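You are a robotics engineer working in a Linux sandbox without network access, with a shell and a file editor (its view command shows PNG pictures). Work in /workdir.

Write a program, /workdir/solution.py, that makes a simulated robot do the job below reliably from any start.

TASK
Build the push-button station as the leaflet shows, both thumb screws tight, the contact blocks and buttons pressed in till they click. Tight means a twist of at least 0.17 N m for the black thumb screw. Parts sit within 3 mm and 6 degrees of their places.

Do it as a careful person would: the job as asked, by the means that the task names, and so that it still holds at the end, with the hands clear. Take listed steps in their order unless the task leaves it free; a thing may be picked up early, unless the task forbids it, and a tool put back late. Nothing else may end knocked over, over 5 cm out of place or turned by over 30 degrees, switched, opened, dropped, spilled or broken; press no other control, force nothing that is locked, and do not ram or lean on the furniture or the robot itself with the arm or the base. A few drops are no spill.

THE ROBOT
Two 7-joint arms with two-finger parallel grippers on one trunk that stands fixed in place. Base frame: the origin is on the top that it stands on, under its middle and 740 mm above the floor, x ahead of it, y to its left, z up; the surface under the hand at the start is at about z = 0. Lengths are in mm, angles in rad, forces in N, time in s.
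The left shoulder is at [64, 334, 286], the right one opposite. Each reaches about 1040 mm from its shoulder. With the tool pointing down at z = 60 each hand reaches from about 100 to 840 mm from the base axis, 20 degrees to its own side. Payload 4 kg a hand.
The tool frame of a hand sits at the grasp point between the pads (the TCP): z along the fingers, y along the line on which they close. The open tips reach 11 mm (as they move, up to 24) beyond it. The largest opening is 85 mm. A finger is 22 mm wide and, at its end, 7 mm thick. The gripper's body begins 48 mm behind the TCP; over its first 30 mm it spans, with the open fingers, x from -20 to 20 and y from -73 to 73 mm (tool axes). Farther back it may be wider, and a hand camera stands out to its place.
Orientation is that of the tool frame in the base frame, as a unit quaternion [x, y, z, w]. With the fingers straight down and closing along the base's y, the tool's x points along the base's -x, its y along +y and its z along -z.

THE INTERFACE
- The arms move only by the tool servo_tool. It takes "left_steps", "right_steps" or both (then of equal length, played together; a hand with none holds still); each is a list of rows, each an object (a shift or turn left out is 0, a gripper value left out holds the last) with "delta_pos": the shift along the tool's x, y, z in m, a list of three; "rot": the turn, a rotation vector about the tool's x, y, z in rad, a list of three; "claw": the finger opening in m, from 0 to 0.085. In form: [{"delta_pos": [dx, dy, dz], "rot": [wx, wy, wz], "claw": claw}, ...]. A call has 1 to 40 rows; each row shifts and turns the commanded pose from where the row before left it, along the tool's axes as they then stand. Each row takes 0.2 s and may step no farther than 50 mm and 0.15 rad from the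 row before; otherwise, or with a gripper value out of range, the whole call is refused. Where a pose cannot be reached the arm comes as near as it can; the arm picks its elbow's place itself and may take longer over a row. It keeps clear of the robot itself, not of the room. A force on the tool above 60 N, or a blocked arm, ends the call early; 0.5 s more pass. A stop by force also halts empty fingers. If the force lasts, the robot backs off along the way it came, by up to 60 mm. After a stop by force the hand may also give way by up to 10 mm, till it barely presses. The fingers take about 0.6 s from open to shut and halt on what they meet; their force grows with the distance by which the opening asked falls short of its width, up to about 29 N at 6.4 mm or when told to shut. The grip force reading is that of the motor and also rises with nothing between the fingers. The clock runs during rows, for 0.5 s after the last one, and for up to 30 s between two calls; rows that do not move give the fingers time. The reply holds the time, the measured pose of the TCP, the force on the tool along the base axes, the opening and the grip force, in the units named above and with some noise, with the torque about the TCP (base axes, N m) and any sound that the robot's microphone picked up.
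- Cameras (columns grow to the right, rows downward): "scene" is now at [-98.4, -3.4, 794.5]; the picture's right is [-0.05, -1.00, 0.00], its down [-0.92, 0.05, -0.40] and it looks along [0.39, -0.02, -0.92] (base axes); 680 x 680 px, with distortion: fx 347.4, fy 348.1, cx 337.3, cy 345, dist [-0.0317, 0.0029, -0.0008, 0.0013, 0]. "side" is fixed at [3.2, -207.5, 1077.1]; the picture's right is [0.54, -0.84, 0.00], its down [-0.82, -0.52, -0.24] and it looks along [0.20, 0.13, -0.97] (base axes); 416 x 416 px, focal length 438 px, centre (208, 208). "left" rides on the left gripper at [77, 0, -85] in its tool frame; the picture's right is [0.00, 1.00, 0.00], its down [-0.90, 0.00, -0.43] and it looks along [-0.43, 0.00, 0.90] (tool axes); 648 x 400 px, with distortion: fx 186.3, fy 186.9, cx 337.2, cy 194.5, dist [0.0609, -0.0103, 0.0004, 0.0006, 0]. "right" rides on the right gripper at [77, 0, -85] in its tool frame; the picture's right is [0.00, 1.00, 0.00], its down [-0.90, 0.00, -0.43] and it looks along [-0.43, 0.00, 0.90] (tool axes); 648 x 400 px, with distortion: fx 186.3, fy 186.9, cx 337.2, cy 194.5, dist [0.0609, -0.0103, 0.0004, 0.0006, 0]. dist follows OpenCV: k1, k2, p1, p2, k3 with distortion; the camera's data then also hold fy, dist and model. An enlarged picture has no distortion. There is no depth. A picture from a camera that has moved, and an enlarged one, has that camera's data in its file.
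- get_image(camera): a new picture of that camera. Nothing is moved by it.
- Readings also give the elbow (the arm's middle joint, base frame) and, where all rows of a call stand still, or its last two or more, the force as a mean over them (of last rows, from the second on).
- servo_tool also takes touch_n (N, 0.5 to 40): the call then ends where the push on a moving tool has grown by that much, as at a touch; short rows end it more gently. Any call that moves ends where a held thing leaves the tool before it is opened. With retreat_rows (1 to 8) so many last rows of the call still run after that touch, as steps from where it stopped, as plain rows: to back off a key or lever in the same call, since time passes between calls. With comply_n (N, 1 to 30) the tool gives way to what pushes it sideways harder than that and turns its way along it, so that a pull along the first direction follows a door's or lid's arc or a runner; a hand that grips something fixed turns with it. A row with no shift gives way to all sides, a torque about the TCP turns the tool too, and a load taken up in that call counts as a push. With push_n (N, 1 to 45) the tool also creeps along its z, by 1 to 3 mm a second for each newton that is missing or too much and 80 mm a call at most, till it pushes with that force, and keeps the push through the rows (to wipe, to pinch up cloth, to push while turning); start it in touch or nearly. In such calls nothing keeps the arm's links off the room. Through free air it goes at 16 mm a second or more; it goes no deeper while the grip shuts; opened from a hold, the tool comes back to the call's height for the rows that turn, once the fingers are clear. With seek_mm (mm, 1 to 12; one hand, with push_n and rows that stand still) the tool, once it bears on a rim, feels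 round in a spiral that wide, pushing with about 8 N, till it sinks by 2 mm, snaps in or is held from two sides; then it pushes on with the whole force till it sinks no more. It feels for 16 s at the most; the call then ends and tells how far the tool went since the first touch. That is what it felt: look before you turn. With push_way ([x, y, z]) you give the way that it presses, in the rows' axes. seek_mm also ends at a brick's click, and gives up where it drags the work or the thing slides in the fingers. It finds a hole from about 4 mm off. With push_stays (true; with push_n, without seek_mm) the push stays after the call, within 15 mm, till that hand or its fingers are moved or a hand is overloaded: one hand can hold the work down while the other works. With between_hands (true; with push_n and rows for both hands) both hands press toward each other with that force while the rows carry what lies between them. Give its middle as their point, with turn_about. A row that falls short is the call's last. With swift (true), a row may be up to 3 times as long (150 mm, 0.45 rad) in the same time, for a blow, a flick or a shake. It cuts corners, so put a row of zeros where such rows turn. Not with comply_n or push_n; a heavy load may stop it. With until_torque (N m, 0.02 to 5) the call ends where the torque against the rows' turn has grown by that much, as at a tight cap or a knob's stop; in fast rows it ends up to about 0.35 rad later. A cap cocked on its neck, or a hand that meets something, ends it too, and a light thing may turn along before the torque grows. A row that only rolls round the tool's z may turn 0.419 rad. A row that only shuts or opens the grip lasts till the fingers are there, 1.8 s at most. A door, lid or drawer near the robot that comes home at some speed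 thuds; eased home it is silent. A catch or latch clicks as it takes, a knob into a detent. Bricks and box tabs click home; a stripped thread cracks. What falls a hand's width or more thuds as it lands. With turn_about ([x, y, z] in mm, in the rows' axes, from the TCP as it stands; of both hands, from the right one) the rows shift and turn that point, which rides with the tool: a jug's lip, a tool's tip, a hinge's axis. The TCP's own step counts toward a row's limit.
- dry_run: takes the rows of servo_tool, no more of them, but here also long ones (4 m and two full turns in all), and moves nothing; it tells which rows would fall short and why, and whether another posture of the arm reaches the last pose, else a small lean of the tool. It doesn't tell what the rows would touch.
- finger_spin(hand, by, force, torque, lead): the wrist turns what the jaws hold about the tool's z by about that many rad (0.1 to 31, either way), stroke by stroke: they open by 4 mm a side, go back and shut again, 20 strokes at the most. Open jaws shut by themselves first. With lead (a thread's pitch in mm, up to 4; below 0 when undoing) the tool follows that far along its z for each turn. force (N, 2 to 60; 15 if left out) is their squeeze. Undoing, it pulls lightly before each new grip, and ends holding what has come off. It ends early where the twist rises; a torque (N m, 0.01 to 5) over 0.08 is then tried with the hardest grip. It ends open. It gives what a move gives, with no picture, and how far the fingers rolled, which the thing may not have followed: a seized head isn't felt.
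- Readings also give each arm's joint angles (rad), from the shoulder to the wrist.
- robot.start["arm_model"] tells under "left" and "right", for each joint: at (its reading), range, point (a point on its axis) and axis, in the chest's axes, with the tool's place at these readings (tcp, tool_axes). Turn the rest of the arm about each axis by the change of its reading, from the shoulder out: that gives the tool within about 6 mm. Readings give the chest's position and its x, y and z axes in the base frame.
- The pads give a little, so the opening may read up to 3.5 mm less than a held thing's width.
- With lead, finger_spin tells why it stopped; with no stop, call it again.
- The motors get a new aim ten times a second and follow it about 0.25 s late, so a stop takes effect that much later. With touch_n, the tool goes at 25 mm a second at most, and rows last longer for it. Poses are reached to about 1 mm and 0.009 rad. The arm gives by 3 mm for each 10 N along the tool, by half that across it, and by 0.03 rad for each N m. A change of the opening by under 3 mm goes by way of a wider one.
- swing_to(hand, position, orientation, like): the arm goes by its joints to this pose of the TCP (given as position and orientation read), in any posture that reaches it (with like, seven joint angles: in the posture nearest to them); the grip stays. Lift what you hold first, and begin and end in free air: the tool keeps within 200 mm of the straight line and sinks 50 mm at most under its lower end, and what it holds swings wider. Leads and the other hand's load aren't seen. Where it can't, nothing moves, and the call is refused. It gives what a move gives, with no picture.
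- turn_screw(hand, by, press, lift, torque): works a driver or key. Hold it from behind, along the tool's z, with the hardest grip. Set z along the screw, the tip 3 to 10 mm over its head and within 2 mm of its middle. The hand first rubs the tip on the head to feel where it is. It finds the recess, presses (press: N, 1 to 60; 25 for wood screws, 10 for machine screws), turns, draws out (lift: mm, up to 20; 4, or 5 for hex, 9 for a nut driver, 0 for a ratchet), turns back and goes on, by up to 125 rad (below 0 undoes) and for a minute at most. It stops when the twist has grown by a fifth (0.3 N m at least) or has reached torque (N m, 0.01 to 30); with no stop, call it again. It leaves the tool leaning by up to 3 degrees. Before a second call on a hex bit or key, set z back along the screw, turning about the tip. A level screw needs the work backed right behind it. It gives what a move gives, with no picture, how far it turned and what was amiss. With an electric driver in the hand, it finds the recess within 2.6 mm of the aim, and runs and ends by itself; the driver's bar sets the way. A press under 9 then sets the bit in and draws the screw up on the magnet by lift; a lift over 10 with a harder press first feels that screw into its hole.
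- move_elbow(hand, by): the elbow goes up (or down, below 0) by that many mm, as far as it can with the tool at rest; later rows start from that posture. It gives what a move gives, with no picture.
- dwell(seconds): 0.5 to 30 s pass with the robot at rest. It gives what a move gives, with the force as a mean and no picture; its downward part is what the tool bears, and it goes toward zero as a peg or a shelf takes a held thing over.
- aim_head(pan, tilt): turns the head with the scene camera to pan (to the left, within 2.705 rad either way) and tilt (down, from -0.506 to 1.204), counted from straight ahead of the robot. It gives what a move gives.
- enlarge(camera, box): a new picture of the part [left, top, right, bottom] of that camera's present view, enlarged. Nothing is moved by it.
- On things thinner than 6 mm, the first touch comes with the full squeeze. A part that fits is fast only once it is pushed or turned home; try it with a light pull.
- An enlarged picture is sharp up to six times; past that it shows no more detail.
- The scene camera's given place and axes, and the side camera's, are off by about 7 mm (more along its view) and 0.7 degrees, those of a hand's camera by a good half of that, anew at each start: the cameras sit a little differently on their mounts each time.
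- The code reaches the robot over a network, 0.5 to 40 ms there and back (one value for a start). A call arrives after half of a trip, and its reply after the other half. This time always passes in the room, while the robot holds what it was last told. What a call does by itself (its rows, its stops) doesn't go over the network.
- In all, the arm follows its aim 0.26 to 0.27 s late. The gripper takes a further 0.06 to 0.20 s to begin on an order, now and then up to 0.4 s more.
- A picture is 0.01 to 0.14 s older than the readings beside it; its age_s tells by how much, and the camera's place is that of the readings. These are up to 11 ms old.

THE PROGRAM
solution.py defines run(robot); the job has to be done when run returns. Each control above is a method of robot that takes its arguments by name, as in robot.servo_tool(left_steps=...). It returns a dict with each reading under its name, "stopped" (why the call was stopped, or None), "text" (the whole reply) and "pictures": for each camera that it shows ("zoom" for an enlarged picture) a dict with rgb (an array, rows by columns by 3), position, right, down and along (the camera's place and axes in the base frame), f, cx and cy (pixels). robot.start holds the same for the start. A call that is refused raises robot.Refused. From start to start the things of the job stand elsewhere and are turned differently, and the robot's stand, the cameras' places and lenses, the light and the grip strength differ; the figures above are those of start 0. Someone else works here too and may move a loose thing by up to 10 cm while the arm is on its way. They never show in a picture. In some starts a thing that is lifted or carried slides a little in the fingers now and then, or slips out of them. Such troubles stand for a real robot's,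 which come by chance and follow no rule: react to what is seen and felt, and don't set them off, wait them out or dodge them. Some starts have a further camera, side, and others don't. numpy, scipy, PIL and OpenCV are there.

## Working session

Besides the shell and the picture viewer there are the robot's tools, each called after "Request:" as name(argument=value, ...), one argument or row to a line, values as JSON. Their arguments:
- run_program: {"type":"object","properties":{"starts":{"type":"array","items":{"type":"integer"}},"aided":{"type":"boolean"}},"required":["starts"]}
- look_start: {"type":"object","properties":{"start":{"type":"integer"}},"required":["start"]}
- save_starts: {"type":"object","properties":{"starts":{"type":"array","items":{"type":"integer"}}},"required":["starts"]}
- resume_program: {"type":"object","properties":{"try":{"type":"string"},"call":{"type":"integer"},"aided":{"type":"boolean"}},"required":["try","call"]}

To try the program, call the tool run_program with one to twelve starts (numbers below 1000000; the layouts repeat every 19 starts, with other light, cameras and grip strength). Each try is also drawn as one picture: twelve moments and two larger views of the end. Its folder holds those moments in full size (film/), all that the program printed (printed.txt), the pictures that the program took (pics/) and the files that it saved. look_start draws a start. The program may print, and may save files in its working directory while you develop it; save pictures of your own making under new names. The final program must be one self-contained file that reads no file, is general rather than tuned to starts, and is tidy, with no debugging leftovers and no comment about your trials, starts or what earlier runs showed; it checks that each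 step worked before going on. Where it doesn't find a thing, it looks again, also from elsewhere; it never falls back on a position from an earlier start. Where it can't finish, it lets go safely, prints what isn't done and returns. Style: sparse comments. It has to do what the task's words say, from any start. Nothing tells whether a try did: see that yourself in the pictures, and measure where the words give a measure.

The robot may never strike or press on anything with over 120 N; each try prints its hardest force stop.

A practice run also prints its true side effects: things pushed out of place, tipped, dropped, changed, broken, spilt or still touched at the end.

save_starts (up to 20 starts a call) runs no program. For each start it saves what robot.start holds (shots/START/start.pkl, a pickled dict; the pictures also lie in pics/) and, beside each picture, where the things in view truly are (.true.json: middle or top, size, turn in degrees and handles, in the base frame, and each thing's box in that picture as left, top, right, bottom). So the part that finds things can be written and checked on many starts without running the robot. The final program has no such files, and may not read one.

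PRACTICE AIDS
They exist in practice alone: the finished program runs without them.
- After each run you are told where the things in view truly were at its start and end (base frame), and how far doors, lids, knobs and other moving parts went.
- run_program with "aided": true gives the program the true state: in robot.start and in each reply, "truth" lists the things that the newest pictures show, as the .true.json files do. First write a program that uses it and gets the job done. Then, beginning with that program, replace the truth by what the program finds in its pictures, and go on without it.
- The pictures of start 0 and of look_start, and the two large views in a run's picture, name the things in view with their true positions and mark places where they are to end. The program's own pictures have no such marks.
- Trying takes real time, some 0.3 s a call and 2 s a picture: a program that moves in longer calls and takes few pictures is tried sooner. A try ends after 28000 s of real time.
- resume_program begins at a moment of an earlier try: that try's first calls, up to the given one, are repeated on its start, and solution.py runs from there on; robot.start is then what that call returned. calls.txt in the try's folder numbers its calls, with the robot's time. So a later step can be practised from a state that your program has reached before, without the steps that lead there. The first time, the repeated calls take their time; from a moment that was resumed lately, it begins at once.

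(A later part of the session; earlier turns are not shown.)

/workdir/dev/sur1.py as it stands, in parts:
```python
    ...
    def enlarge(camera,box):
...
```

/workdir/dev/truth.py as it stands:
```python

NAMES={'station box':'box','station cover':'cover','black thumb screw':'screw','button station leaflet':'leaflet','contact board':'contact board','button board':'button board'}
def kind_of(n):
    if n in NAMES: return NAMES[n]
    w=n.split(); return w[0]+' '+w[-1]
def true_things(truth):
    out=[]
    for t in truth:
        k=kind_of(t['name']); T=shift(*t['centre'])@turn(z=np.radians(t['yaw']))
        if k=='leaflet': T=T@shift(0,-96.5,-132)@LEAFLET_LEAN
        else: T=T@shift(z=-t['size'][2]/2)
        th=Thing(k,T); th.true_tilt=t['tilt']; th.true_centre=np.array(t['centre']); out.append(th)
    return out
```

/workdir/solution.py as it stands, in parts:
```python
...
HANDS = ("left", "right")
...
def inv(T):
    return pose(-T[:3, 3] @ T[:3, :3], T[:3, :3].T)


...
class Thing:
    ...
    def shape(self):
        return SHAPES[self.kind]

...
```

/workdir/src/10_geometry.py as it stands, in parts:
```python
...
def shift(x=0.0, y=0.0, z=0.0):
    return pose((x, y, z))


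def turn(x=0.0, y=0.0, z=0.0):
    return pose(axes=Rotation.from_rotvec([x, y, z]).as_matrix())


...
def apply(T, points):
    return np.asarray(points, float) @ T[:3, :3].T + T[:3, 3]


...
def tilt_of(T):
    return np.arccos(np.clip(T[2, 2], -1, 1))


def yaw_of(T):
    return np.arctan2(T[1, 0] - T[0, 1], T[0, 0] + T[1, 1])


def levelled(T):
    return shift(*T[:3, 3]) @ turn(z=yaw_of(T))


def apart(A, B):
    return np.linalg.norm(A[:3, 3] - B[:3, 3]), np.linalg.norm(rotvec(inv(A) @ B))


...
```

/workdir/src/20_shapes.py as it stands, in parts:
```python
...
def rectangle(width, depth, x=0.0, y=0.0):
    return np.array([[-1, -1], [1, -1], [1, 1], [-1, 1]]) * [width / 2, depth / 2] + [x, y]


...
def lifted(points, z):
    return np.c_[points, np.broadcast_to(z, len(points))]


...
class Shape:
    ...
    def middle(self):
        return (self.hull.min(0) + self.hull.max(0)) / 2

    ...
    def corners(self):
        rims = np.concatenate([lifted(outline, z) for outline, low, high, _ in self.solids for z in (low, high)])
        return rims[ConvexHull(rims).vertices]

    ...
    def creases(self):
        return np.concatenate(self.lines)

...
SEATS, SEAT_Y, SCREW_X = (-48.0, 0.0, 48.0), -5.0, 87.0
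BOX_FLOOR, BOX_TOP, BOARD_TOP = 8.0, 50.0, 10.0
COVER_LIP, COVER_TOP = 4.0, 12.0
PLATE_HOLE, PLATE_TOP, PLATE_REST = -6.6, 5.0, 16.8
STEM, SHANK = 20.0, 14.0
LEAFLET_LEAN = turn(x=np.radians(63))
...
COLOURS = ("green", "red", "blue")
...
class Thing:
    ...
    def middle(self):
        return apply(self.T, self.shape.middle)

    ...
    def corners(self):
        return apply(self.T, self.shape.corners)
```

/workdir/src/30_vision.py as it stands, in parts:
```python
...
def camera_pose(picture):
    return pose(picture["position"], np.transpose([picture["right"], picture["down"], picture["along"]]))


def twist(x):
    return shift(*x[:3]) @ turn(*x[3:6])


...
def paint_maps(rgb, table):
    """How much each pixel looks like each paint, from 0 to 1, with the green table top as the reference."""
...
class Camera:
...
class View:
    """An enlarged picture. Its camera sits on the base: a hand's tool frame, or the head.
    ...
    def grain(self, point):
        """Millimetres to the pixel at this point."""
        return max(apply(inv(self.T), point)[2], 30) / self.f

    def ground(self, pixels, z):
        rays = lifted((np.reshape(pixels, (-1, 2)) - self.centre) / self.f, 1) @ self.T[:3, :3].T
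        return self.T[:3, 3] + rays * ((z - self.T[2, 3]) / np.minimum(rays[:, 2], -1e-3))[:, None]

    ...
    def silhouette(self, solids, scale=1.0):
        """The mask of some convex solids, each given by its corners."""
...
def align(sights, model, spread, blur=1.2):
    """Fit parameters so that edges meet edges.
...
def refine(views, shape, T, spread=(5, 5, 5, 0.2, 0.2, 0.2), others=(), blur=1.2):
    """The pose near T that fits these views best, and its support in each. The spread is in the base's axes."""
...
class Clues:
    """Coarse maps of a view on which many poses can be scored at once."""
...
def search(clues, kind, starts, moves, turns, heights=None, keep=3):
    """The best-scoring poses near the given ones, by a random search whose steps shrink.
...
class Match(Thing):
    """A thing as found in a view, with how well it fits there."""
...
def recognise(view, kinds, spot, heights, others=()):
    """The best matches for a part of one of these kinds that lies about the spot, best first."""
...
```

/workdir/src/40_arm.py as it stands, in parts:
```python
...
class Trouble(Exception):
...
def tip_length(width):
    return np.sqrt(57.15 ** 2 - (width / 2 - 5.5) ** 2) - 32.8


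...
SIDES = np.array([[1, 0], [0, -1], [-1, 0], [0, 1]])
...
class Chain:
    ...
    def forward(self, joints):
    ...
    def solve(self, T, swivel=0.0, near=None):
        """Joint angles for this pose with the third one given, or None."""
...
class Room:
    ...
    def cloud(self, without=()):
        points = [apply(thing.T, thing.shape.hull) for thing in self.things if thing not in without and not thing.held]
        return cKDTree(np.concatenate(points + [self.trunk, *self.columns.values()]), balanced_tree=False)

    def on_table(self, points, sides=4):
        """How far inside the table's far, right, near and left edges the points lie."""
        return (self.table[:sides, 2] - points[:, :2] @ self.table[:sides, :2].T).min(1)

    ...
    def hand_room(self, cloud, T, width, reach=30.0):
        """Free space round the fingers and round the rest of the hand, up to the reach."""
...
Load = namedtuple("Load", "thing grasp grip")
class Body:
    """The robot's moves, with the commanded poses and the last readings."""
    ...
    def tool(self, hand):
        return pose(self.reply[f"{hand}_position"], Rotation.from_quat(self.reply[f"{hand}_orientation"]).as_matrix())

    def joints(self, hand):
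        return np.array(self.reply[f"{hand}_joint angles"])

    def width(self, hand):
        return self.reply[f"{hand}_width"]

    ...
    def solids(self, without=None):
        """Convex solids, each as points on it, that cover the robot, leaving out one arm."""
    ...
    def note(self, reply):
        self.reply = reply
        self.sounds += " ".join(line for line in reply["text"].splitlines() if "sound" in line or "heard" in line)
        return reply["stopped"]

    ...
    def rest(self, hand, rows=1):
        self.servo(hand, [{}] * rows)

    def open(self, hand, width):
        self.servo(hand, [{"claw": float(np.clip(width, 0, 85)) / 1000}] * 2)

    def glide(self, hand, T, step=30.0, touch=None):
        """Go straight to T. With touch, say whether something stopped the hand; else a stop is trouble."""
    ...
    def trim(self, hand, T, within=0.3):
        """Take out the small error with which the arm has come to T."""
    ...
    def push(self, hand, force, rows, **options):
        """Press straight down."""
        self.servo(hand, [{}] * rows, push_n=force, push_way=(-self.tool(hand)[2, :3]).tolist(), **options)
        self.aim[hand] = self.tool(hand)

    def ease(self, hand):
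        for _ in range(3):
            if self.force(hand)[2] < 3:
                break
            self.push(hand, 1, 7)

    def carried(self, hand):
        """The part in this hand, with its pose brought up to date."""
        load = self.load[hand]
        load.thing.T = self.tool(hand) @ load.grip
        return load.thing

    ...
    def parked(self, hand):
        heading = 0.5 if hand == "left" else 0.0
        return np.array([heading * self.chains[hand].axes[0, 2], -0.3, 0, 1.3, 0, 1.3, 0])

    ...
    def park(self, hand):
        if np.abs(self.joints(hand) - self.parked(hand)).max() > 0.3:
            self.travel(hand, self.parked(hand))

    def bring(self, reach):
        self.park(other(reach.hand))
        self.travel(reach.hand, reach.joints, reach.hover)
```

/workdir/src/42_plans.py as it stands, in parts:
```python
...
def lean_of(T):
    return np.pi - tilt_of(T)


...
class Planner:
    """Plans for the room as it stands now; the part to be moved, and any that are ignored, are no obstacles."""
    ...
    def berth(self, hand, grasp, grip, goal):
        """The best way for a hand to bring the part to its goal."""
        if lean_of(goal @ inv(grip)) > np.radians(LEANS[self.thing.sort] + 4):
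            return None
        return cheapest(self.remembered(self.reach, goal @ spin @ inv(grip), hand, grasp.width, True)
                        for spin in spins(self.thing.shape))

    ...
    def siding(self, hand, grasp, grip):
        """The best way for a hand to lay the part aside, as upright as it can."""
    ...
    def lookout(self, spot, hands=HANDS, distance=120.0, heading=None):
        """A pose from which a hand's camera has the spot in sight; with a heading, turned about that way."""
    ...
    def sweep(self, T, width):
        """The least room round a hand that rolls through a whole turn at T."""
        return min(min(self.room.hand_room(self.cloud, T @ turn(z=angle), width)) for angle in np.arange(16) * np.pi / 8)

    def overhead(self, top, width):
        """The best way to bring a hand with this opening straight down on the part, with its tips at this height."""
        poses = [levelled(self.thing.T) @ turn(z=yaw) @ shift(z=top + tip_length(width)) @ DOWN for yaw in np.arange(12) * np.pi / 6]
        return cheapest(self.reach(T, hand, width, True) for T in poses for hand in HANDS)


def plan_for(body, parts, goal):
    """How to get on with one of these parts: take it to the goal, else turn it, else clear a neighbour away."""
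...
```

```bash
cd /workdir; cat > src/45_eyes.py <<'E'
# ---------------------------------------------------------------- looking

PARTS = {"green block": 2, "red block": 1, "cover": 1, "screw": 2,
         **{f"{colour} {sort}": 1 for colour in COLOURS for sort in ("plate", "button")}}
SHOWN_AS = {"pale": ["cover"], **{colour: [kind for kind in PARTS if kind.startswith(colour)] for colour in COLOURS},
            "dark": ["screw", "green button", "blue button", "green block", "red block"]}
ON_TABLE = (6, 6, 1e-3, 1e-4, 1e-4, 0.05)


def around(spot, radius):
    return spot + radius * np.r_[np.eye(3), -np.eye(3)] * [1, 1, 0.5]


def blobs(view, mask, height, least):
    """The patches of a mask that cover at least so many square millimetres, largest first: (spot, mask)."""
    mask = cv2.morphologyEx(mask.astype(np.uint8), cv2.MORPH_OPEN, np.ones((3, 3), np.uint8))
    count, labels, stats, centres = cv2.connectedComponentsWithStats(mask)
    spots = view.ground(centres, height)
    areas = [stats[i, cv2.CC_STAT_AREA] * view.grain(spots[i]) ** 2 if i else 0 for i in range(count)]
    return [(spots[i], labels == i) for i in np.argsort(areas)[::-1][:6] if areas[i] >= least]


def strongest(matches):
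    return max(matches, key=lambda match: match.score)


def nudged(T, x):
    return T @ shift(*x[:2]) @ turn(z=x[2])


class Eyes:
    """Finds things and keeps the room's list of them true."""

    def __init__(self, body):
        self.body, self.room, pictures = body, body.room, body.robot.start["pictures"]
        self.head = camera_pose(pictures["scene"])
        self.cameras = {name: Camera(pictures[name], self.head if name == "scene" else body.tool(name))
                        for name in ("scene", *HANDS)}
        self.box = Thing("box", np.eye(4))
        self.room.things.append(self.box)

    def base(self, name):
        return self.head if name == "scene" else self.body.tool(name)

    def all(self, kind):
        return [thing for thing in self.room.things if kind in (thing.kind, thing.sort)]

    def loose(self, kind):
        return [thing for thing in self.all(kind) if thing.loose]

    def missing(self):
        return [kind for kind, count in PARTS.items() if len(self.all(kind)) < count]

    def picture(self, name, low, high):
        picture = self.body.robot.enlarge(camera=name, box=np.round(np.r_[low, high]).astype(int).tolist())["pictures"]["zoom"]
        if name == "scene":
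            self.head = camera_pose(picture)
        return picture

    def view(self, name, points, margin=0.0, wide=False):
        """An enlarged picture of these points."""
        camera = self.cameras[name]
        local = apply(inv(self.base(name) @ camera.mount), points)
        depth = np.maximum(local[:, 2:], 30)
        pixels, pad = local[:, :2] / depth * camera.f + camera.centre, margin / depth * camera.f
        low, high = np.clip((pixels - pad).min(0), 0, camera.size), np.clip((pixels + pad).max(0), 0, camera.size)
        half = np.minimum(max(((high - low) / camera.size).max(), 1 / 6), 1) * camera.size / 2
        centre = np.clip((low + high) / 2, half, camera.size - half)
        picture = self.picture(name, centre - half, centre + half)
        blind = self.body.solids(name) if wide or name == "scene" else ()
        return View(picture, camera, self.base(name), None if name == "scene" else self.body.width(name), blind)

    def near(self, spot, reach, without=None):
        """The parts, and the box, that come this close to a spot."""
        return [thing for thing in self.room.things if thing is not without and thing.sort not in ("board", "leaflet")
                and np.linalg.norm(thing.middle - spot) < thing.shape.radius + reach]

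    def hiders(self, thing):
        return self.near(thing.middle, thing.shape.radius + 60, thing)

    def levels(self, spot, reach):
        """The lowest and the highest level on which a part that lies about this spot may rest."""
        low, high = 0, 0
        for thing in (self.box, *self.all("board")):
            inside = (thing.shape.corners[:, :2].max(0) - np.abs(apply(inv(thing.T), spot)[:2])).min()
            if inside > -reach:
                high = max(high, {"box": 76, "button board": PLATE_REST}.get(thing.kind, BOARD_TOP))
            if inside > reach and thing is not self.box:
                low = BOARD_TOP
        return low, high

    def off_table(self, view):
        rows, columns = np.mgrid[:view.size[1]:4, :view.size[0]:4]
        outside = self.room.on_table(view.ground(np.stack([columns, rows], -1), 0)) < 5
        return cv2.resize(np.uint8(outside.reshape(rows.shape)), tuple(view.size), interpolation=cv2.INTER_NEAREST) > 0

    # The table and what stands on it

    def furnish(self):
        """Find the table's edges, the leaflet and the two boards; return the box as this camera sees it."""
        view = self.view("scene", lifted(rectangle(900, 1700, 350), 0))
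        paints = paint_maps(view.rgb, view.camera.table)
        top = [np.argwhere(mask)[::3, ::-1] for _, mask in blobs(view, paints["table"] > 0.7, 0, 20000)]
        if not top:
            raise Trouble("the table can't be seen")
        top = view.ground(np.concatenate(top), 0)[:, :2]
        normals = SIDES @ turn(z=np.radians((cv2.minAreaRect(np.float32(top))[2] + 45) % 90 - 45))[:2, :2].T
        self.room.table = np.c_[normals, np.percentile(top @ normals.T, 99.7, axis=0)]

        starts = [shift(x, y) @ turn(z=yaw - np.pi / 2) @ LEAFLET_LEAN
                  for x, y, yaw in product(range(320, 640, 20), range(-400, 401, 25), np.linspace(-0.45, 0.45, 7))]
        found = [self.settle(view, "leaflet", starts, 4.0)]
        free = ~view.silhouette([found[0].corners]) & ~self.off_table(view)
        boxes = []
        for spot, _ in blobs(view, (paints["yellow"] > 0.5) & free, 30, 1500)[:2]:
            starts = [shift(spot[0] + x, spot[1] + y) @ turn(z=yaw)
                      for x, y, yaw in product((-15, 0, 15), (-15, 0, 15), np.arange(72) * np.pi / 36)]
            boxes.append(self.settle(self.view("scene", around(spot, 140)), "box", starts, 1.2))
        if not boxes:
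            raise Trouble("the box can't be seen")
        free &= ~view.silhouette([strongest(boxes).corners])
        for spot, _ in blobs(view, (paints["wood"] > 0.5) & free, BOARD_TOP, 7000)[:2]:
            starts = [shift(spot[0] + x, spot[1] + y) @ turn(z=yaw)
                      for x, y, yaw in product(range(-50, 51, 25), range(-50, 51, 25), np.arange(48) * np.pi / 24)]
            close = self.view("scene", around(spot, 210))
            found.append(strongest(self.settle(close, kind, starts, 2.0) for kind in ("contact board", "button board")))
        self.room.things = [thing for thing in self.room.things if thing.sort not in ("board", "leaflet")] + found
        return strongest(boxes)

    def settle(self, view, kind, starts, grain):
        """Find a large thing that stands flat on the table."""
        clues = Clues(view, starts[len(starts) // 2][:3, 3], grain)
        poses = search(clues, kind, starts, [6 * grain, 6 * grain, 0], [0, 0, 0.08], keep=2)
        matches = [Match(clues, kind, T, ON_TABLE) for T in poses]
        if kind != "leaflet":
            matches += [Match(clues, kind, strongest(matches).T @ turn(z=yaw), ON_TABLE) for yaw in (np.pi / 2, np.pi, -np.pi / 2)]
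        return strongest(matches)

    def box_in(self, view, grain):
        """The box as a camera that isn't yet calibrated sees it, and the same turned end for end."""
        clues = Clues(view, self.box.middle, grain)
        starts = [shift(*offset) @ self.box.T for offset in product((-14, 0, 14), (-14, 0, 14), (-6, 6))]
        T = search(clues, "box", starts, [8, 8, 5], [0.01, 0.01, 0.03], keep=1)[0]
        poses = [refine([view], self.box.shape, T @ turn(z=yaw), (8, 8, 8, 0.02, 0.02, 0.02), blur=2.5)[0] for yaw in (0, np.pi)]
        return [Match(clues, "box", T, (8, 8, 8, 0.03, 0.03, 0.03)) for T in poses]

    def calibrate(self, hand, views):
        """Find from views of the box where it stands and how the camera sits on the hand."""
        camera, points = self.cameras[hand], self.box.shape.creases[::9, :3]
        matches = max(zip(*(self.box_in(view, 1.2) for view in views)), key=lambda way: sum(match.support for match in way))
        sights = [(view.base, apply(inv(view.T) @ match.T, points)) for view, match in zip(views, matches) if match.support > 0.75]
        start = levelled(strongest(matches).T)
        start[2, 3] = 0

        def misfit(x):
            gaps = []
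            for base, seen in sights:
                meant = apply(inv(base @ camera.mount @ twist(x[3:])) @ nudged(start, x), points)
                gaps.append((meant[:, :2] / meant[:, 2:] * seen[:, 2:] - seen[:, :2]).ravel())
            return np.concatenate(gaps + [x[3:6] / 10, x[6:] * 100])

        fit = least_squares(misfit, np.zeros(9), x_scale=[1, 1, 0.01, 1, 1, 1, 0.01, 0.01, 0.01])
        if len(sights) < 3 or fit.fun.std() > 0.45:
            raise Trouble(f"the {hand} camera's views of the box don't agree")
        self.box.T, camera.mount = nudged(start, fit.x), camera.mount @ twist(fit.x[3:])

    def calibrate_scene(self):
        view = self.view("scene", around(self.box.middle, 140))
        match = self.box_in(view, 1.2)[0]
        if match.support > 0.6:
            seen, _ = refine([view], match.shape, levelled(match.T), (8, 8, 10, 0.005, 0.005, 0.02))
            view.camera.mount = inv(view.base) @ self.box.T @ inv(seen) @ view.T

    # Loose parts

    def scan(self, name, spot, radius):
        """Look over a stretch of the table: drop the loose parts that have gone from it, add those that are new."""
        view = self.view(name, around(spot, radius), wide=True)
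        paints, robot = paint_maps(view.rgb, view.camera.table), view.silhouette(view.robot)
        bare, seen = np.maximum(paints["table"], paints["wood"]) * (paints["dark"] < 0.5), []
        for thing in [thing for thing in self.room.things if thing.loose]:
            mask = view.silhouette([(thing.corners + thing.middle) / 2])
            if view.inside(view.pixels(thing.middle), 10) and mask.any() and not robot[mask].any():
                if bare[mask].mean() > 0.85:
                    self.room.things.remove(thing)
                else:
                    seen.append(thing)
        closed = robot | self.off_table(view)
        for paint, kinds in SHOWN_AS.items():
            for _ in range(8):
                known = [thing.middle + (thing.corners - thing.middle) * (1 + 6 / thing.shape.radius)
                         for thing in self.room.things if thing.sort != "board" and (thing is not self.box or paint not in COLOURS)]
                mask = (paints[paint] > 0.5) & ~closed & ~view.silhouette(known)
                news = [blob for blob in blobs(view, mask, 25, {"pale": 2000, "dark": 200}.get(paint, 110))
                        if np.linalg.norm(blob[0] - spot) < 1.6 * radius]
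                if not news or paint == "dark" and not set(kinds) & set(self.missing()):
                    break
                closed |= news[0][1]
                self.adopt(name, news[0][0], kinds, seen)
        return view

    def adopt(self, name, spot, kinds, seen):
        """Take a closer look at something new, and list it if it is a part."""
        reach = 100 if "cover" in kinds else 30
        view = self.view(name, around(spot, reach + 35), wide=True)
        for match in recognise(view, kinds, spot, self.levels(spot, reach), self.near(spot, 110)):
            unseen = [thing for thing in self.loose(match.kind) if thing not in seen]
            if match.support < 0.5 or match.score < 200:
                continue
            if match.kind not in self.missing():
                if not unseen or match.support < 0.7 or match.colour < 400:
                    continue
                self.room.things.remove(min(unseen, key=lambda thing: np.linalg.norm(thing.middle - match.middle)))
            self.room.things.append(match)
            seen.append(match)
            return

    def survey(self):
        for y in (0, 330, -330):
            self.scan("scene", np.array([320.0, y, 0]), 300)

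    def refresh(self, hand, thing):
        """Fit a loose part anew in a close view; say whether it is there."""
        view = self.view(hand, thing.corners, 14, wide=True)
        levels = self.levels(thing.middle, thing.shape.radius + 5)
        match = recognise(view, [thing.kind], thing.middle, levels, self.hiders(thing))[0]
        if match.support < 0.5 or match.score < 200 or match.miscoloured:
            return False
        thing.T = match.T
        return True

    def study(self, hand, target):
        """Look closely at a loose part and at everything that lies next to it."""
        spot = target.middle
        view = self.scan(hand, spot, 125)
        for board in self.all("board"):
            board.T = refine([view], board.shape, board.T, (3, 3, 1e-3, 1e-4, 1e-4, 0.01), self.near(spot, 200), 2.0)[0]
        if target in self.room.things and not self.refresh(hand, target):
            self.room.things.remove(target)
            self.scan(hand, spot, 125)
        for thing in self.near(spot, 70, target):
            if thing.loose:
                self.refresh(hand, thing)

    def confirm(self, hand, thing):
        """A last look before the grasp; say whether the part still lies as it did."""
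        view = self.view(hand, thing.corners, 8)
        flat = abs(thing.T[2, 2]) > 0.9999
        spread = (1.5, 1.5, 0.2, 1e-4, 1e-4, 0.03) if flat else (1.5, 1.5, 1, 0.03, 0.03, 0.03)
        T, (support,) = refine([view], thing.shape, thing.T, spread, self.hiders(thing))
        if support < 0.45 or apart(T, thing.T)[0] > 3:
            return False
        thing.T = T
        return True

    # Parts in the hand and in the station

    def in_hand(self, hand):
        """Measure how the part sits in the fingers."""
        load = self.body.load[hand]
        view = self.view(hand, self.body.carried(hand).corners, 12)
        view.base = np.eye(4)
        clues = Clues(view, apply(load.grip, load.thing.shape.middle), 1.0 if load.thing.sort == "cover" else 0.6)
        kept = Match(clues, load.thing.kind, load.grip, (1.0, 0.4, 0.4, 0.01, 0.02, 0.01))
        slid = strongest(Match(clues, load.thing.kind, T, (2, 0.4, 2, 0.02, 0.1, 0.02))
                         for T in search(clues, load.thing.kind, [load.grip], [5, 0.3, 5], [0.02, 0.25, 0.02], keep=2))
        best = slid if slid.support > kept.support + 0.12 and slid.score > kept.score else kept
        if best.support > 0.45:
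            twisted = inv(best.T) @ load.grip
            self.body.load[hand] = load._replace(grip=best.T @ turn(z=yaw_of(twisted) * (best.shape.symmetry == 0)))
        return best.support > 0.45

    def station(self, hand, spot):
        """Fit the box, and the cover on it, anew in a close view of this spot; say whether they are there."""
        view = self.view(hand, around(spot, 60))
        things = [self.box] + [cover for cover in self.all("cover") if cover.fitted]
        if self.body.load[hand]:
            self.body.carried(hand)

        def poses(x):
            box = nudged(self.box.T, x)
            return [box] + [nudged(box @ inv(self.box.T) @ cover.T, x[3:]) for cover in things[1:]]

        x, supports = align([(view, thing.shape, self.hiders(thing)) for thing in things],
                            lambda x: [(view.T, T) for T in poses(x)], (1.5, 1.5, 0.01, 0.3, 0.3, 0.003))
        if supports[-1] < 0.55:
            return False
        found = poses(x)
        self.move_station(found[0])
        things[-1].T = found[-1]
        return True

    def move_station(self, T):
        for thing in self.room.things:
            if thing.fitted:
                thing.T = T @ inv(self.box.T) @ thing.T
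        self.box.T = T

    def seat(self, hand, thing):
        """A part's pose in the station as a close view shows it, or None if it isn't there."""
        view = self.view(hand, thing.corners, 10)
        spread = (0.5, 0.5, 3, 0.03, 0.03, 0.02) if thing.sort in ("block", "button") else (1.5, 1.5, 0.7, 0.04, 0.04, 0.04)
        T, (support,) = refine([view], thing.shape, thing.T, spread, self.hiders(thing))
        return T if support > 0.5 else None


E
cat > src/50_job.py <<'E'
# ---------------------------------------------------------------- the job

PLACES = ("left", "middle", "right")
TWIST, PITCH = 0.26, 0.8
# Spots from which to look for a part that the head's camera doesn't show: behind the shoulders first.
HAUNTS = [(190, 430), (190, -430), (400, 400), (400, -400), (450, 0), (180, 0), (320, 200), (320, -200), (320, 620), (560, 350), (560, -350)]


class Slot:
    """A part's place in the station. The part meets the opening's rim when it is still that much higher."""

    def __init__(self, kind, place, position, rim, force):
        self.kind, self.sort, self.name = kind, kind.split()[-1], f"{place} {kind}".strip()
        self.T, self.rim, self.force = shift(*position), rim, force
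        self.part, self.done = None, False


def leaflet_steps():
    top = BOX_TOP - COVER_LIP + COVER_TOP
    buttons = [Slot(f"{colour} button", place, (x, SEAT_Y, top + PLATE_TOP - STEM), STEM, 20)
               for colour, place, x in zip(COLOURS, PLACES, SEATS)]
    return [*(Slot(f"{colour} block", place, (x, SEAT_Y, BOX_FLOOR), 5.5, 20)
              for colour, place, x in zip(("green", "red", "green"), PLACES, SEATS)),
            Slot("cover", "", (0, 0, BOX_TOP - COVER_LIP), COVER_LIP, 8),
            *(Slot("screw", place, (x, 0, 48.6), top - 48.6, 4) for place, x in (("left", -SCREW_X), ("right", SCREW_X))),
            *(Slot(f"{colour} plate", place, (x, SEAT_Y - PLATE_HOLE, top), 2.0, 4)
              for colour, place, x in zip(COLOURS, PLACES, SEATS)),
            buttons[0], buttons[2], buttons[1]]


class Job:
    def __init__(self, robot):
        self.body = Body(robot)
        self.room, self.eyes, self.slots = self.body.room, Eyes(self.body), leaflet_steps()

    def goal(self, slot):
        covers = [cover for cover in self.eyes.all("cover") if cover.fitted and slot.sort not in ("block", "cover")]
        return (covers[0].T @ shift(z=COVER_LIP - BOX_TOP) if covers else self.eyes.box.T) @ slot.T

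    def height(self, hand, slot):
        """How far the held part is above its place."""
        return self.body.carried(hand).T[2, 3] - slot.T[2, 3]

    # Getting ready

    def prepare(self):
        body, eyes = self.body, self.eyes
        for hand in HANDS:
            if np.abs(body.joints(hand) - body.parked(hand)).max() > 0.3:
                body.glide(hand, shift(-40, 0, max(400 - body.aim[hand][2, 3], 20)) @ body.aim[hand])
        for hand in HANDS:
            body.swing(hand, body.parked(hand))
        body.note(body.robot.aim_head(pan=0.0, tilt=1.17))
        eyes.box.T = eyes.furnish().T
        for hand in HANDS:
            views = []
            for i, (x, y, distance) in enumerate(((-60, 0, 150), (0, 40, 110), (60, 0, 150), (0, -40, 110))):
                self.look_at(apply(eyes.box.T, [x, y, BOX_TOP]), [hand], distance, yaw_of(eyes.box.T) + i * np.pi / 2)
                views.append(eyes.view(hand, eyes.box.corners, 25))
            eyes.calibrate(hand, views)
        self.stand_clear()
        eyes.calibrate_scene()
        eyes.furnish()
        self.hunt(list(PARTS), 2)

    def look_at(self, spot, *options):
        reach = Planner(self.body).lookout(spot, *options)
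        if not reach:
            raise Trouble("there is no room to look")
        self.body.bring(reach)
        self.body.rest(reach.hand)
        return reach.hand

    def stand_clear(self):
        for hand in HANDS:
            self.body.park(hand)

    def hunt(self, kinds, haunts=len(HAUNTS)):
        """Look over the table, and with the hands' cameras in its corners while any of these kinds is missing."""
        self.stand_clear()
        self.eyes.survey()
        for x, y in HAUNTS[:haunts]:
            if set(kinds) & set(self.eyes.missing()) and Planner(self.body).lookout(np.array([x, y, 0.0]), HANDS, 190):
                self.eyes.scan(self.look_at(np.array([x, y, 0.0]), HANDS, 190), np.array([x, y, 0.0]), 170)

    # Taking and leaving

    def approach(self, slot):
        """Bring a hand over a part, and look and plan by turns till the plan stands."""
        body, studied = self.body, None
        for _ in range(8):
            if not self.eyes.loose(slot.kind):
                self.hunt([slot.kind])
            parts = self.eyes.loose(slot.kind)
            if not parts:
                raise Trouble(f"no {slot.kind} can be found")
            plan = plan_for(body, parts, self.goal(slot))
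            if plan and plan.thing is studied:
                length, angle = apart(body.aim[plan.reach.hand], plan.reach.hover)
                if length < 25 and angle < 0.3:
                    return plan
            if plan:
                body.bring(plan.reach)
                body.open(plan.reach.hand, max(plan.reach.opening, 60) if self.roomy(plan.reach) else plan.reach.opening)
                hand, studied = plan.reach.hand, plan.thing
            elif studied in parts:
                break
            else:
                hand, studied = self.look_at(parts[0].middle), parts[0]
            self.eyes.study(hand, studied)
        raise Trouble(f"there is no way to take the {slot.kind}")

    def roomy(self, reach):
        return min(self.room.hand_room(self.room.cloud(), reach.hover, 60)) > 8

    def take(self, plan):
        body, hand, thing, grasp = self.body, plan.reach.hand, plan.thing, plan.grasp
        body.glide(hand, plan.reach.hover)
        if abs(body.width(hand) - plan.reach.opening) > 1:
            body.open(hand, plan.reach.opening)
        body.glide(hand, plan.reach.T @ shift(z=-42))
        if not self.eyes.confirm(hand, thing):
            raise Trouble(f"the {thing.kind} doesn't lie as it did")
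        T = thing.T @ grasp.T
        body.glide(hand, T @ shift(z=-38))
        body.trim(hand, T @ shift(z=-38), 0.8)
        if body.glide(hand, T @ shift(z=-1), touch=4) and apart(body.tool(hand), T)[0] > 3.5:
            raise Trouble(f"the fingers met something above the {thing.kind}")
        body.trim(hand, T, 0.45)
        body.open(hand, 0)
        if not -4 < body.width(hand) - grasp.width < 2.5:
            body.open(hand, plan.reach.opening)
            raise Trouble(f"the fingers missed the {thing.kind}")
        grip = inv(body.tool(hand)) @ thing.T
        pinch = apply(grip @ grasp.T, [0, 0, tip_length(grasp.width) - 4])
        closing = (grip @ grasp.T)[:3, 1]
        grip = shift(pinch[0], 0, pinch[2]) @ turn(*np.cross(closing, [0, 1, 0])) @ shift(*-pinch) @ grip
        body.load[hand], thing.held = Load(thing, grasp, grip), True
        body.glide(hand, shift(z=12) @ T, step=4)
        body.glide(hand, shift(z=70) @ T)
        self.inspect_grip(hand)

    def holds(self, hand):
        load = self.body.load[hand]
        return bool(load) and self.body.width(hand) > 0.3 * load.grasp.width

    def inspect_grip(self, hand):
        if not self.holds(hand):
            raise Trouble(f"the {self.body.load[hand].thing.kind} has left the fingers")
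        if not self.eyes.in_hand(hand):
            raise Trouble(f"the {self.body.load[hand].thing.kind} sits strangely in the fingers")

    def let_go(self, hand, opening):
        body = self.body
        body.ease(hand)
        thing = body.carried(hand)
        body.open(hand, opening)
        body.load[hand], thing.held = None, False
        self.back_off(hand)

    def back_off(self, hand):
        start = self.body.aim[hand]
        self.body.glide(hand, start @ shift(z=-15), step=5)
        self.body.glide(hand, start @ shift(z=-HOVER))

    def lay_aside(self, hand):
        body = self.body
        for look in range(2):
            thing, grasp, grip = body.load[hand]
            reach = Planner(body, thing).siding(hand, grasp, grip)
            if not reach:
                raise Trouble(f"there is no place to put the {thing.kind} down")
            if apart(body.aim[hand], reach.hover)[0] < 15:
                break
            body.bring(reach)
            body.rest(hand)
            body.carried(hand)
            self.eyes.scan(hand, reach.T[:3, 3], 125)
        body.glide(hand, shift(z=12) @ reach.T)
        body.glide(hand, shift(z=-4) @ reach.T, step=2, touch=2)
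        self.let_go(hand, reach.opening)
        self.eyes.study(hand, thing)

    # Fitting

    def deliver(self, hand, slot):
        """Put the held part in its place. Say whether it is there; if not, it is still held."""
        body, clear = self.body, (62 if slot.sort in ("block", "cover") else 80) - slot.T[2, 3]
        for _ in range(3):
            thing, grasp, grip = body.load[hand]
            reach = Planner(body, thing).berth(hand, grasp, grip, self.goal(slot))
            if not reach:
                return False
            spin = inv(self.goal(slot)) @ reach.T @ grip

            def above(height):
                return shift(z=height) @ self.goal(slot) @ spin @ inv(body.load[hand].grip)

            body.bring(reach)
            body.glide(hand, above(clear))
            self.inspect_grip(hand)
            if not self.eyes.station(hand, self.goal(slot)[:3, 3]):
                raise Trouble("the box doesn't stand as it did")
            if apart(above(0), reach.T)[0] > 3 or apart(above(0), reach.T)[1] > 0.1:
                body.glide(hand, shift(z=30) @ body.aim[hand])
                continue
            body.glide(hand, above(clear))
            if self.lower(hand, slot, above):
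                slot.part, thing.fitted = thing, True
                self.finish(hand, slot, reach)
                return True
            body.ease(hand)
            body.glide(hand, shift(z=8) @ body.aim[hand], step=3)
            body.glide(hand, reach.hover)
            self.inspect_grip(hand)
        return False

    def lower(self, hand, slot, above):
        """Feel the held part into its opening; say whether it went in."""
        body, body.sounds = self.body, ""
        body.trim(hand, above(0) @ inv(above(0)) @ body.aim[hand], 0.8)
        if body.glide(hand, above(slot.rim + 3), touch=4) and self.height(hand, slot) > slot.rim + 4.5:
            return False
        body.trim(hand, above(slot.rim + 3))
        body.push(hand, min(slot.force, 8), 6 + int(slot.rim / 2))
        if self.height(hand, slot) > max(slot.rim - 1.5, 1.2) and slot.sort == "block":
            body.push(hand, 15, 5)
        if self.height(hand, slot) > max(slot.rim - 1.5, 1.2) and "snap" not in body.sounds:
            body.push(hand, max(slot.force, 8), 10, seek_mm=3)
        if not self.holds(hand):
            raise Trouble(f"the {slot.kind} has left the fingers")
        return "snap" in body.sounds or self.height(hand, slot) < max(slot.rim - 1.5, 1.2)

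    def finish(self, hand, slot, reach):
        """With the part in its place and still held: fasten it if this grasp will do, let go, and look."""
        body, thing = self.body, slot.part
        if slot.sort in ("block", "button"):
            if "snap" not in body.sounds:
                body.push(hand, slot.force, 8)
            slot.done = "snap" in body.sounds
        elif slot.sort == "screw":
            if lean_of(body.aim[hand]) < 0.06 and Planner(body, thing).sweep(body.aim[hand], 36) > 5:
                slot.done = self.tighten(hand)
        else:
            slot.done = True
        self.let_go(hand, reach.opening)
        self.check(hand, slot)

    def tighten(self, hand):
        body = self.body
        for _ in range(4):
            body.note(body.robot.finger_spin(hand=hand, by=24.0, force=20.0, torque=TWIST, lead=PITCH))
            body.aim[hand] = body.tool(hand)
            if body.reply["fingers rolled"] < 23:
                return True
        return False

    def check(self, hand, slot):
        """Look whether the part sits in its place; if not, it counts as loose again."""
        thing, goal = slot.part, self.goal(slot)
        if slot.sort == "screw":
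            thing.T = goal @ shift(z=-4.6 * slot.done)
        T = self.eyes.seat(hand, thing)
        if T is not None:
            thing.T, off = T, inv(goal) @ T
            if slot.sort in ("block", "button", "screw") or np.linalg.norm(off[:3, 3]) < 1.6 and tilt_of(off) < 0.045:
                return
        slot.part, slot.done, thing.fitted = None, False, False

    def fasten(self, slot):
        """Press a part home with the fingertips, or take a screw from straight above and tighten it."""
        body, thing, screw = self.body, slot.part, slot.sort == "screw"
        top = 21.5 if screw else thing.shape.corners[:, 2].max()
        planner = Planner(body, thing)
        reach = planner.overhead(top, 22.5 if screw else 0)
        if not reach:
            raise Trouble(f"the {slot.name} can't be reached from above")
        hand, offset = reach.hand, inv(self.goal(slot)) @ reach.T
        offset[:2, 3] = 0
        body.bring(reach)
        body.open(hand, 40 if screw else 0)
        if not self.eyes.station(hand, thing.middle):
            raise Trouble("the box doesn't stand as it did")
        T = self.goal(slot) @ offset
        body.glide(hand, shift(z=25) @ T)
        body.glide(hand, shift(z=0 if screw else 4) @ T, touch=4)
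        body.trim(hand, body.aim[hand])
        if screw:
            slot.done = self.tighten(hand)
        else:
            body.sounds = ""
            for force in (12, 25, 38):
                if "snap" not in body.sounds:
                    body.push(hand, force, 8)
            slot.done = "snap" in body.sounds
            body.ease(hand)
            thing.T = shift(z=body.tool(hand)[2, 3] - T[2, 3]) @ thing.T
        self.back_off(hand)
        self.check(hand, slot)

    def recover(self):
        """Get the hands free and out of the way, and see how things stand."""
        body = self.body
        for hand in HANDS:
            body.rest(hand)
            body.ease(hand)
            body.aim[hand] = body.tool(hand)
            if body.load[hand] and not self.holds(hand):
                self.room.things.remove(body.load[hand].thing)
                body.load[hand] = None
            if body.load[hand]:
                body.glide(hand, shift(z=max(0, 135 - body.aim[hand][2, 3])) @ body.aim[hand], step=10)
                self.lay_aside(hand)
            elif body.aim[hand][2, 3] < 120:
                self.back_off(hand)
        self.hunt([])

    def advance(self, slot):
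        if slot.part:
            return self.fasten(slot)
        plan = self.approach(slot)
        self.take(plan)
        if not (plan.direct and self.deliver(plan.reach.hand, slot)):
            self.lay_aside(plan.reach.hand)

    def work(self):
        self.prepare()
        for slot in self.slots:
            for _ in range(10):
                if slot.done:
                    break
                try:
                    self.advance(slot)
                except Trouble as trouble:
                    print(f"{slot.name}: {trouble}")
                    self.recover()
            if not slot.done:
                break
        self.stand_clear()


def run(robot):
    job = Job(robot)
    job.work()
    undone = [slot.name for slot in job.slots if not slot.done]
    print("Not done: " + ", ".join(undone) if undone else "The station is built.")
E
python3 - <<'E'
p='/workdir/src/50_job.py';s=open(p).read()
s=s.replace("body.trim(hand, above(0) @ inv(above(0)) @ body.aim[hand], 0.8)","body.trim(hand, body.aim[hand], 0.8)")
s=s.replace('''        body, body.sounds = self.body, ""
''','''        body = self.body
        body.sounds = ""
''')
open(p,'w').write(s)
E
cat > dev/mock.py <<'E'
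exec(open('/workdir/dev/lib.py').read())
import types,json
def layout(s):
    st=pickle.load(open(f'shots/{s}/start.pkl','rb'));seen={}
    for k in [q for q in os.listdir('shots') if int(q)%19==s%19]:
        for f in glob.glob(f'shots/{k}/pics/*.true.json'):
            for t in json.load(open(f))['things']: seen[(t['name'],round(t['centre'][0]/8),round(t['centre'][1]/8))]=t
        if int(k)!=s: continue
    out=[]
    for t in true_things(seen.values()):
        if any(u.kind==t.kind and np.linalg.norm(u.true_centre-t.true_centre)<15 for u in out): continue
        if t.true_tilt>2 and t.sort!='leaflet':
            a=np.radians(t.true_tilt);T=levelled(t.T)
            R=turn(y=a) if t.sort=='block' or t.sort=='cover' else turn(x=a)
            T=shift(*t.true_centre)@turn(z=yaw_of(t.T))@R@shift(*-t.shape.middle)
            u=Thing(t.kind,T);u.true_centre=t.true_centre;u.T[2,3]-=min(0,u.corners[:,2].min());t=u
        out.append(t)
    return st,out
class Fake(Body):
    def swing(self,hand,joints,T=None,splits=3):
        self.reply[f'{hand}_joint angles']=joints;T=self.chains[hand].forward(joints)[2];self.aim[hand]=T;self.n+=1
        self.reply[f'{hand}_position']=T[:3,3];self.reply[f'{hand}_orientation']=Rotation.from_matrix(T[:3,:3]).as_quat()
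    def go(self,hand,T):
        q=self.chains[hand].solve(T,near=self.joints(hand));assert q is not None;self.swing(hand,q)
def play(s,things=None,only=None):
    st,th=layout(s);th=things(th) if things else th
    robot=types.SimpleNamespace(start=st);b=Fake(robot);b.n=0;b.room.things=th
    b.room.table=np.c_[SIDES,[max(t.corners[:,0].max() for t in th)+45,max(-t.corners[:,1].min() for t in th)+120,80,700]]
    for h in HANDS: b.swing(h,b.parked(h))
    box=[t for t in th if t.kind=='box'][0];txt=f'{s}:';t0=time.time()
    for slot in leaflet_steps():
        goal=box.T@slot.T
        for k in range(6):
            parts=[t for t in th if t.kind==slot.kind and t.loose]
            if not parts: txt+=f' [{slot.kind} absent]';break
            if only and slot.kind not in only: parts[0].T=goal;parts[0].fitted=True;break
            t1=time.time();plan=plan_for(b,parts,goal)
            if not plan: txt+=f' [{slot.kind} NO PLAN {parts[0].middle.round()}]';parts[0].T=goal;parts[0].fitted=True;break
            h=plan.reach.hand;t=plan.thing;g=plan.grasp
            P=Planner(b,t);r=P.berth(h,g,inv(g.T),goal) if plan.direct else P.siding(h,g,inv(g.T))
            if plan.cost>3.2 or not plan.direct or time.time()-t1>6:
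                txt+=f' [{t.kind} {h[0]} c{plan.cost:.1f}={plan.reach.cost:.1f}+{r.cost:.1f} w{g.width:.0f}+{plan.reach.opening-g.width:.0f} lean{np.degrees(lean_of(plan.reach.T)):.0f}/{np.degrees(lean_of(r.T)):.0f} {"" if plan.direct else "ASIDE %.0f"%np.degrees(tilt_of(r.T@inv(g.T)))} {time.time()-t1:.0f}s]'
            try:
                b.bring(plan.reach);b.reply[f'{h}_width']=g.width;b.go(h,shift(z=70)@plan.reach.T);t.held=True;b.load[h]=Load(t,g,inv(g.T))
                b.bring(r);b.go(h,r.T@shift(z=-HOVER))
            except Trouble as e: txt+=f' [{t.kind} {e}]';b.swing(h,r.joints)
            b.load[h]=None;t.held=False;t.T=Thing(t.kind,r.T@inv(g.T)).T
            if plan.direct: t.fitted=True;break
        else: txt+=f' [{slot.kind} LOOP]'
    print(txt,f'swings {b.n} {time.time()-t0:.0f}s',flush=True)
if __name__=='__main__' and sys.argv[1:2]==['all']:
    for s in map(int,sys.argv[2:]): play(s)
E
(timeout 560 python3 dev/mock.py all 0 2 4 6 8 10 12 14 16 18 > v/m0.txt 2>&1 &) ; timeout 560 python3 dev/mock.py all 1 3 5 7 9 11 13 15 17 ; sleep 20; cat v/m0.txt
```

```text
1: [screw r c0.5=-0.1+-0.1 w22+22 lean0/0  12s] [screw l c1.3=-0.1+-0.1 w22+22 lean15/15  8s] [red plate l c5.2=1.7+1.3 w36+6 lean15/15  1s] [green button r c2.1=-0.1+-0.0 w30+22 lean15/15  16s] [blue button r c2.6=0.1+0.2 w30+22 lean15/15  14s] [red button l c1.3=-0.1+-0.1 w35+22 lean15/15  8s] swings 61 76s
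3: [green block r c3.5=-0.1+2.2 w22+22 lean15/15  4s] [green block r c1.5=-0.1+-0.1 w34+22 lean30/30 ASIDE 0 1s] [screw l c0.5=-0.1+-0.1 w22+22 lean0/0  17s] [green plate NO PLAN [ 199. -381.   22.]] [red plate r c4.3=1.0+1.7 w36+9 lean15/15 ASIDE 0 3s] [green button l c2.1=-0.1+-0.0 w30+22 lean15/15  14s] [blue button l c2.1=-0.1+-0.0 w30+22 lean15/15  21s] [red button l c0.5=-0.1+-0.1 w35+22 lean0/0  7s] swings 66 87s
5: [cover l c3.2=-0.1+2.5 w58+22 lean6/0  1s] [screw r c0.5=-0.1+-0.1 w22+22 lean0/0  15s] [screw r c1.3=-0.1+-0.1 w22+22 lean15/15  9s] [green button l c2.1=-0.1+-0.0 w30+22 lean15/15  16s] [blue button r c2.2=-0.1+-0.0 w30+22 lean15/15  17s] swings 59 78s
7: [green block r c3.5=-0.1+2.2 w22+22 lean15/15  2s] [cover l c3.6=0.3+2.0 w58+9 lean0/0  2s] [screw r c0.5=-0.1+-0.1 w22+22 lean0/0  10s] [red plate r c3.9=0.5+1.7 w36+9 lean15/15 ASIDE 0 4s] [green button l c2.1=-0.1+-0.0 w30+22 lean15/15  27s] [blue button l c2.1=-0.1+-0.0 w30+22 lean15/15  17s] swings 63 83s
9: [green block l c3.5=0.0+0.6 w34+14 lean30/60 ASIDE 0 4s] [cover l c3.2=-0.1+2.0 w58+14 lean8/0  1s] [screw r c0.5=-0.1+-0.1 w22+22 lean0/0  8s] [green button l c2.1=-0.1+-0.0 w30+22 lean15/15  30s] [blue button NO PLAN [ 498. -278.   17.]] [red button r c1.2=0.5+-0.1 w35+22 lean0/0  9s] swings 64 71s
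11: [green block l c2.2=-0.1+1.7 w22+22 lean0/0  7s] [red block r c1.2=-0.1+-0.1 w34+14 lean5/30 ASIDE 0 5s] [screw r c0.5=-0.1+-0.1 w22+22 lean0/0  12s] [screw r c1.3=-0.1+-0.1 w22+22 lean15/15  6s] [green button l c2.1=-0.1+-0.0 w30+22 lean15/15  34s] [blue button l c2.1=-0.1+-0.0 w30+22 lean15/15  28s] [red button l c1.3=-0.1+-0.1 w35+22 lean15/15  9s] swings 59 118s
Still running in the background as job /tmp/bash_jobs.1000/c99087b23824 (pid 1461).
```

```bash
tail -n +7 /tmp/bash_jobs.1000/c99087b23824/stdout
```

```text
0: [screw r c0.6=-0.1+-0.1 w22+22 lean0/0  10s] [red plate r c4.4=0.6+2.1 w36+9 lean15/15 ASIDE 0 4s] [green button l c2.1=-0.1+-0.0 w30+22 lean15/15  13s] [blue button r c2.1=-0.1+-0.0 w30+22 lean15/15  20s] [red button r c0.5=-0.1+-0.1 w35+22 lean0/0  6s] swings 62 76s
2: [screw r c0.5=-0.1+-0.1 w22+22 lean0/0  12s] [green button l c2.2=-0.0+-0.0 w30+22 lean15/15  13s] [blue button l c2.1=-0.1+-0.0 w30+22 lean15/15  7s] swings 55 56s
4: [green block r c4.2=0.1+2.7 w22+9 lean15/15  3s] [screw r c0.6=-0.1+-0.1 w22+14 lean0/0  15s] [screw l c1.3=-0.1+-0.1 w22+22 lean15/15  10s] [red plate r c4.9=1.5+1.7 w36+22 lean15/15 ASIDE 0 3s] [green button l c2.2=-0.1+-0.0 w30+14 lean15/15  17s] [blue button r c2.1=-0.1+-0.0 w30+22 lean15/15  28s] [red button r c1.0=0.3+-0.1 w35+22 lean0/0  7s] swings 60 97s
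6: [screw r c0.5=-0.1+-0.1 w22+22 lean0/0  11s] [screw l c0.5=-0.1+-0.1 w22+22 lean0/0  8s] [green button l c2.1=-0.1+-0.0 w30+22 lean15/15  15s] [blue button l c2.1=-0.1+-0.0 w30+22 lean15/15  8s] swings 54 60s
8: [red block r c1.1=-0.0+-0.1 w34+22 lean15/15 ASIDE 0 2s] [green block l c3.2=0.9+1.7 w22+22 lean0/0  2s] [screw r c0.5=-0.1+-0.1 w22+22 lean0/0  12s] [screw r c0.5=-0.1+-0.1 w22+22 lean0/0  7s] [green button l c2.1=-0.1+-0.0 w30+22 lean15/15  18s] [blue button l c2.1=-0.1+-0.0 w30+22 lean15/15  12s] [red button l c1.3=-0.1+-0.1 w35+22 lean15/15  9s] swings 57 75s
10: [screw r c10.8=-0.1+4.8 w22+22 lean30/36 ASIDE 66 46s] [green block r c2.8=0.0+-0.0 w34+14 lean30/60 ASIDE 0 7s] [green block l c4.3=0.7+2.2 w22+22 lean15/15  1s] [screw l c0.6=-0.1+-0.1 w22+22 lean0/0  21s] [screw r c3.2=0.1+-0.1 w22+9 lean36/30  17s] [red plate r c4.1=0.5+1.9 w36+9 lean15/15 ASIDE 0 3s] [green button l c2.1=-0.1+-0.0 w30+22 lean15/15  15s] [blue button r c2.1=-0.1+-0.0 w30+22 lean15/15  32s] swings 85 165s
```

```bash
cd /workdir; pkill -f mock.py; cat > dev/prof.py <<'E'
import sys;sys.argv=['x']
exec(open('/workdir/dev/mock.py').read())
import cProfile,pstats
cProfile.run('play(2)','/tmp/p')
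pstats.Stats('/tmp/p').sort_stats('tottime').print_stats(14)
E
python3 dev/prof.py | cut -c1-150 | tail -24
```

```text
Mon Dec 21 17:42:20 2026    /tmp/p

         9103332 function calls (9046318 primitive calls) in 68.712 seconds

   Ordered by: internal time
   List reduced from 348 to 14 due to restriction <14>

   ncalls  tottime  percall  cumtime  percall filename:lineno(function)
     7837   15.908    0.002   30.131    0.004 /workdir/src/40_arm.py:128(hand_room)
   381023   11.638    0.000   11.638    0.000 {method 'reduce' of 'numpy.ufunc' objects}
    32642    5.178    0.000    6.657    0.000 /workdir/src/40_arm.py:43(forward)
     5759    4.210    0.001   12.413    0.002 /workdir/src/40_arm.py:141(arm_room)
    17995    2.173    0.000    7.434    0.000 /workdir/src/10_geometry.py:48(rotvec)
     8210    2.165    0.000   18.850    0.002 /workdir/src/40_arm.py:52(solve)
    20778    1.868    0.000    5.733    0.000 /workdir/src/40_arm.py:26(box_distances)
    37012    1.638    0.000    1.725    0.000 /workdir/src/10_geometry.py:40(apply)
   389900    0.708    0.000    0.708    0.000 {built-in method numpy.array}
```

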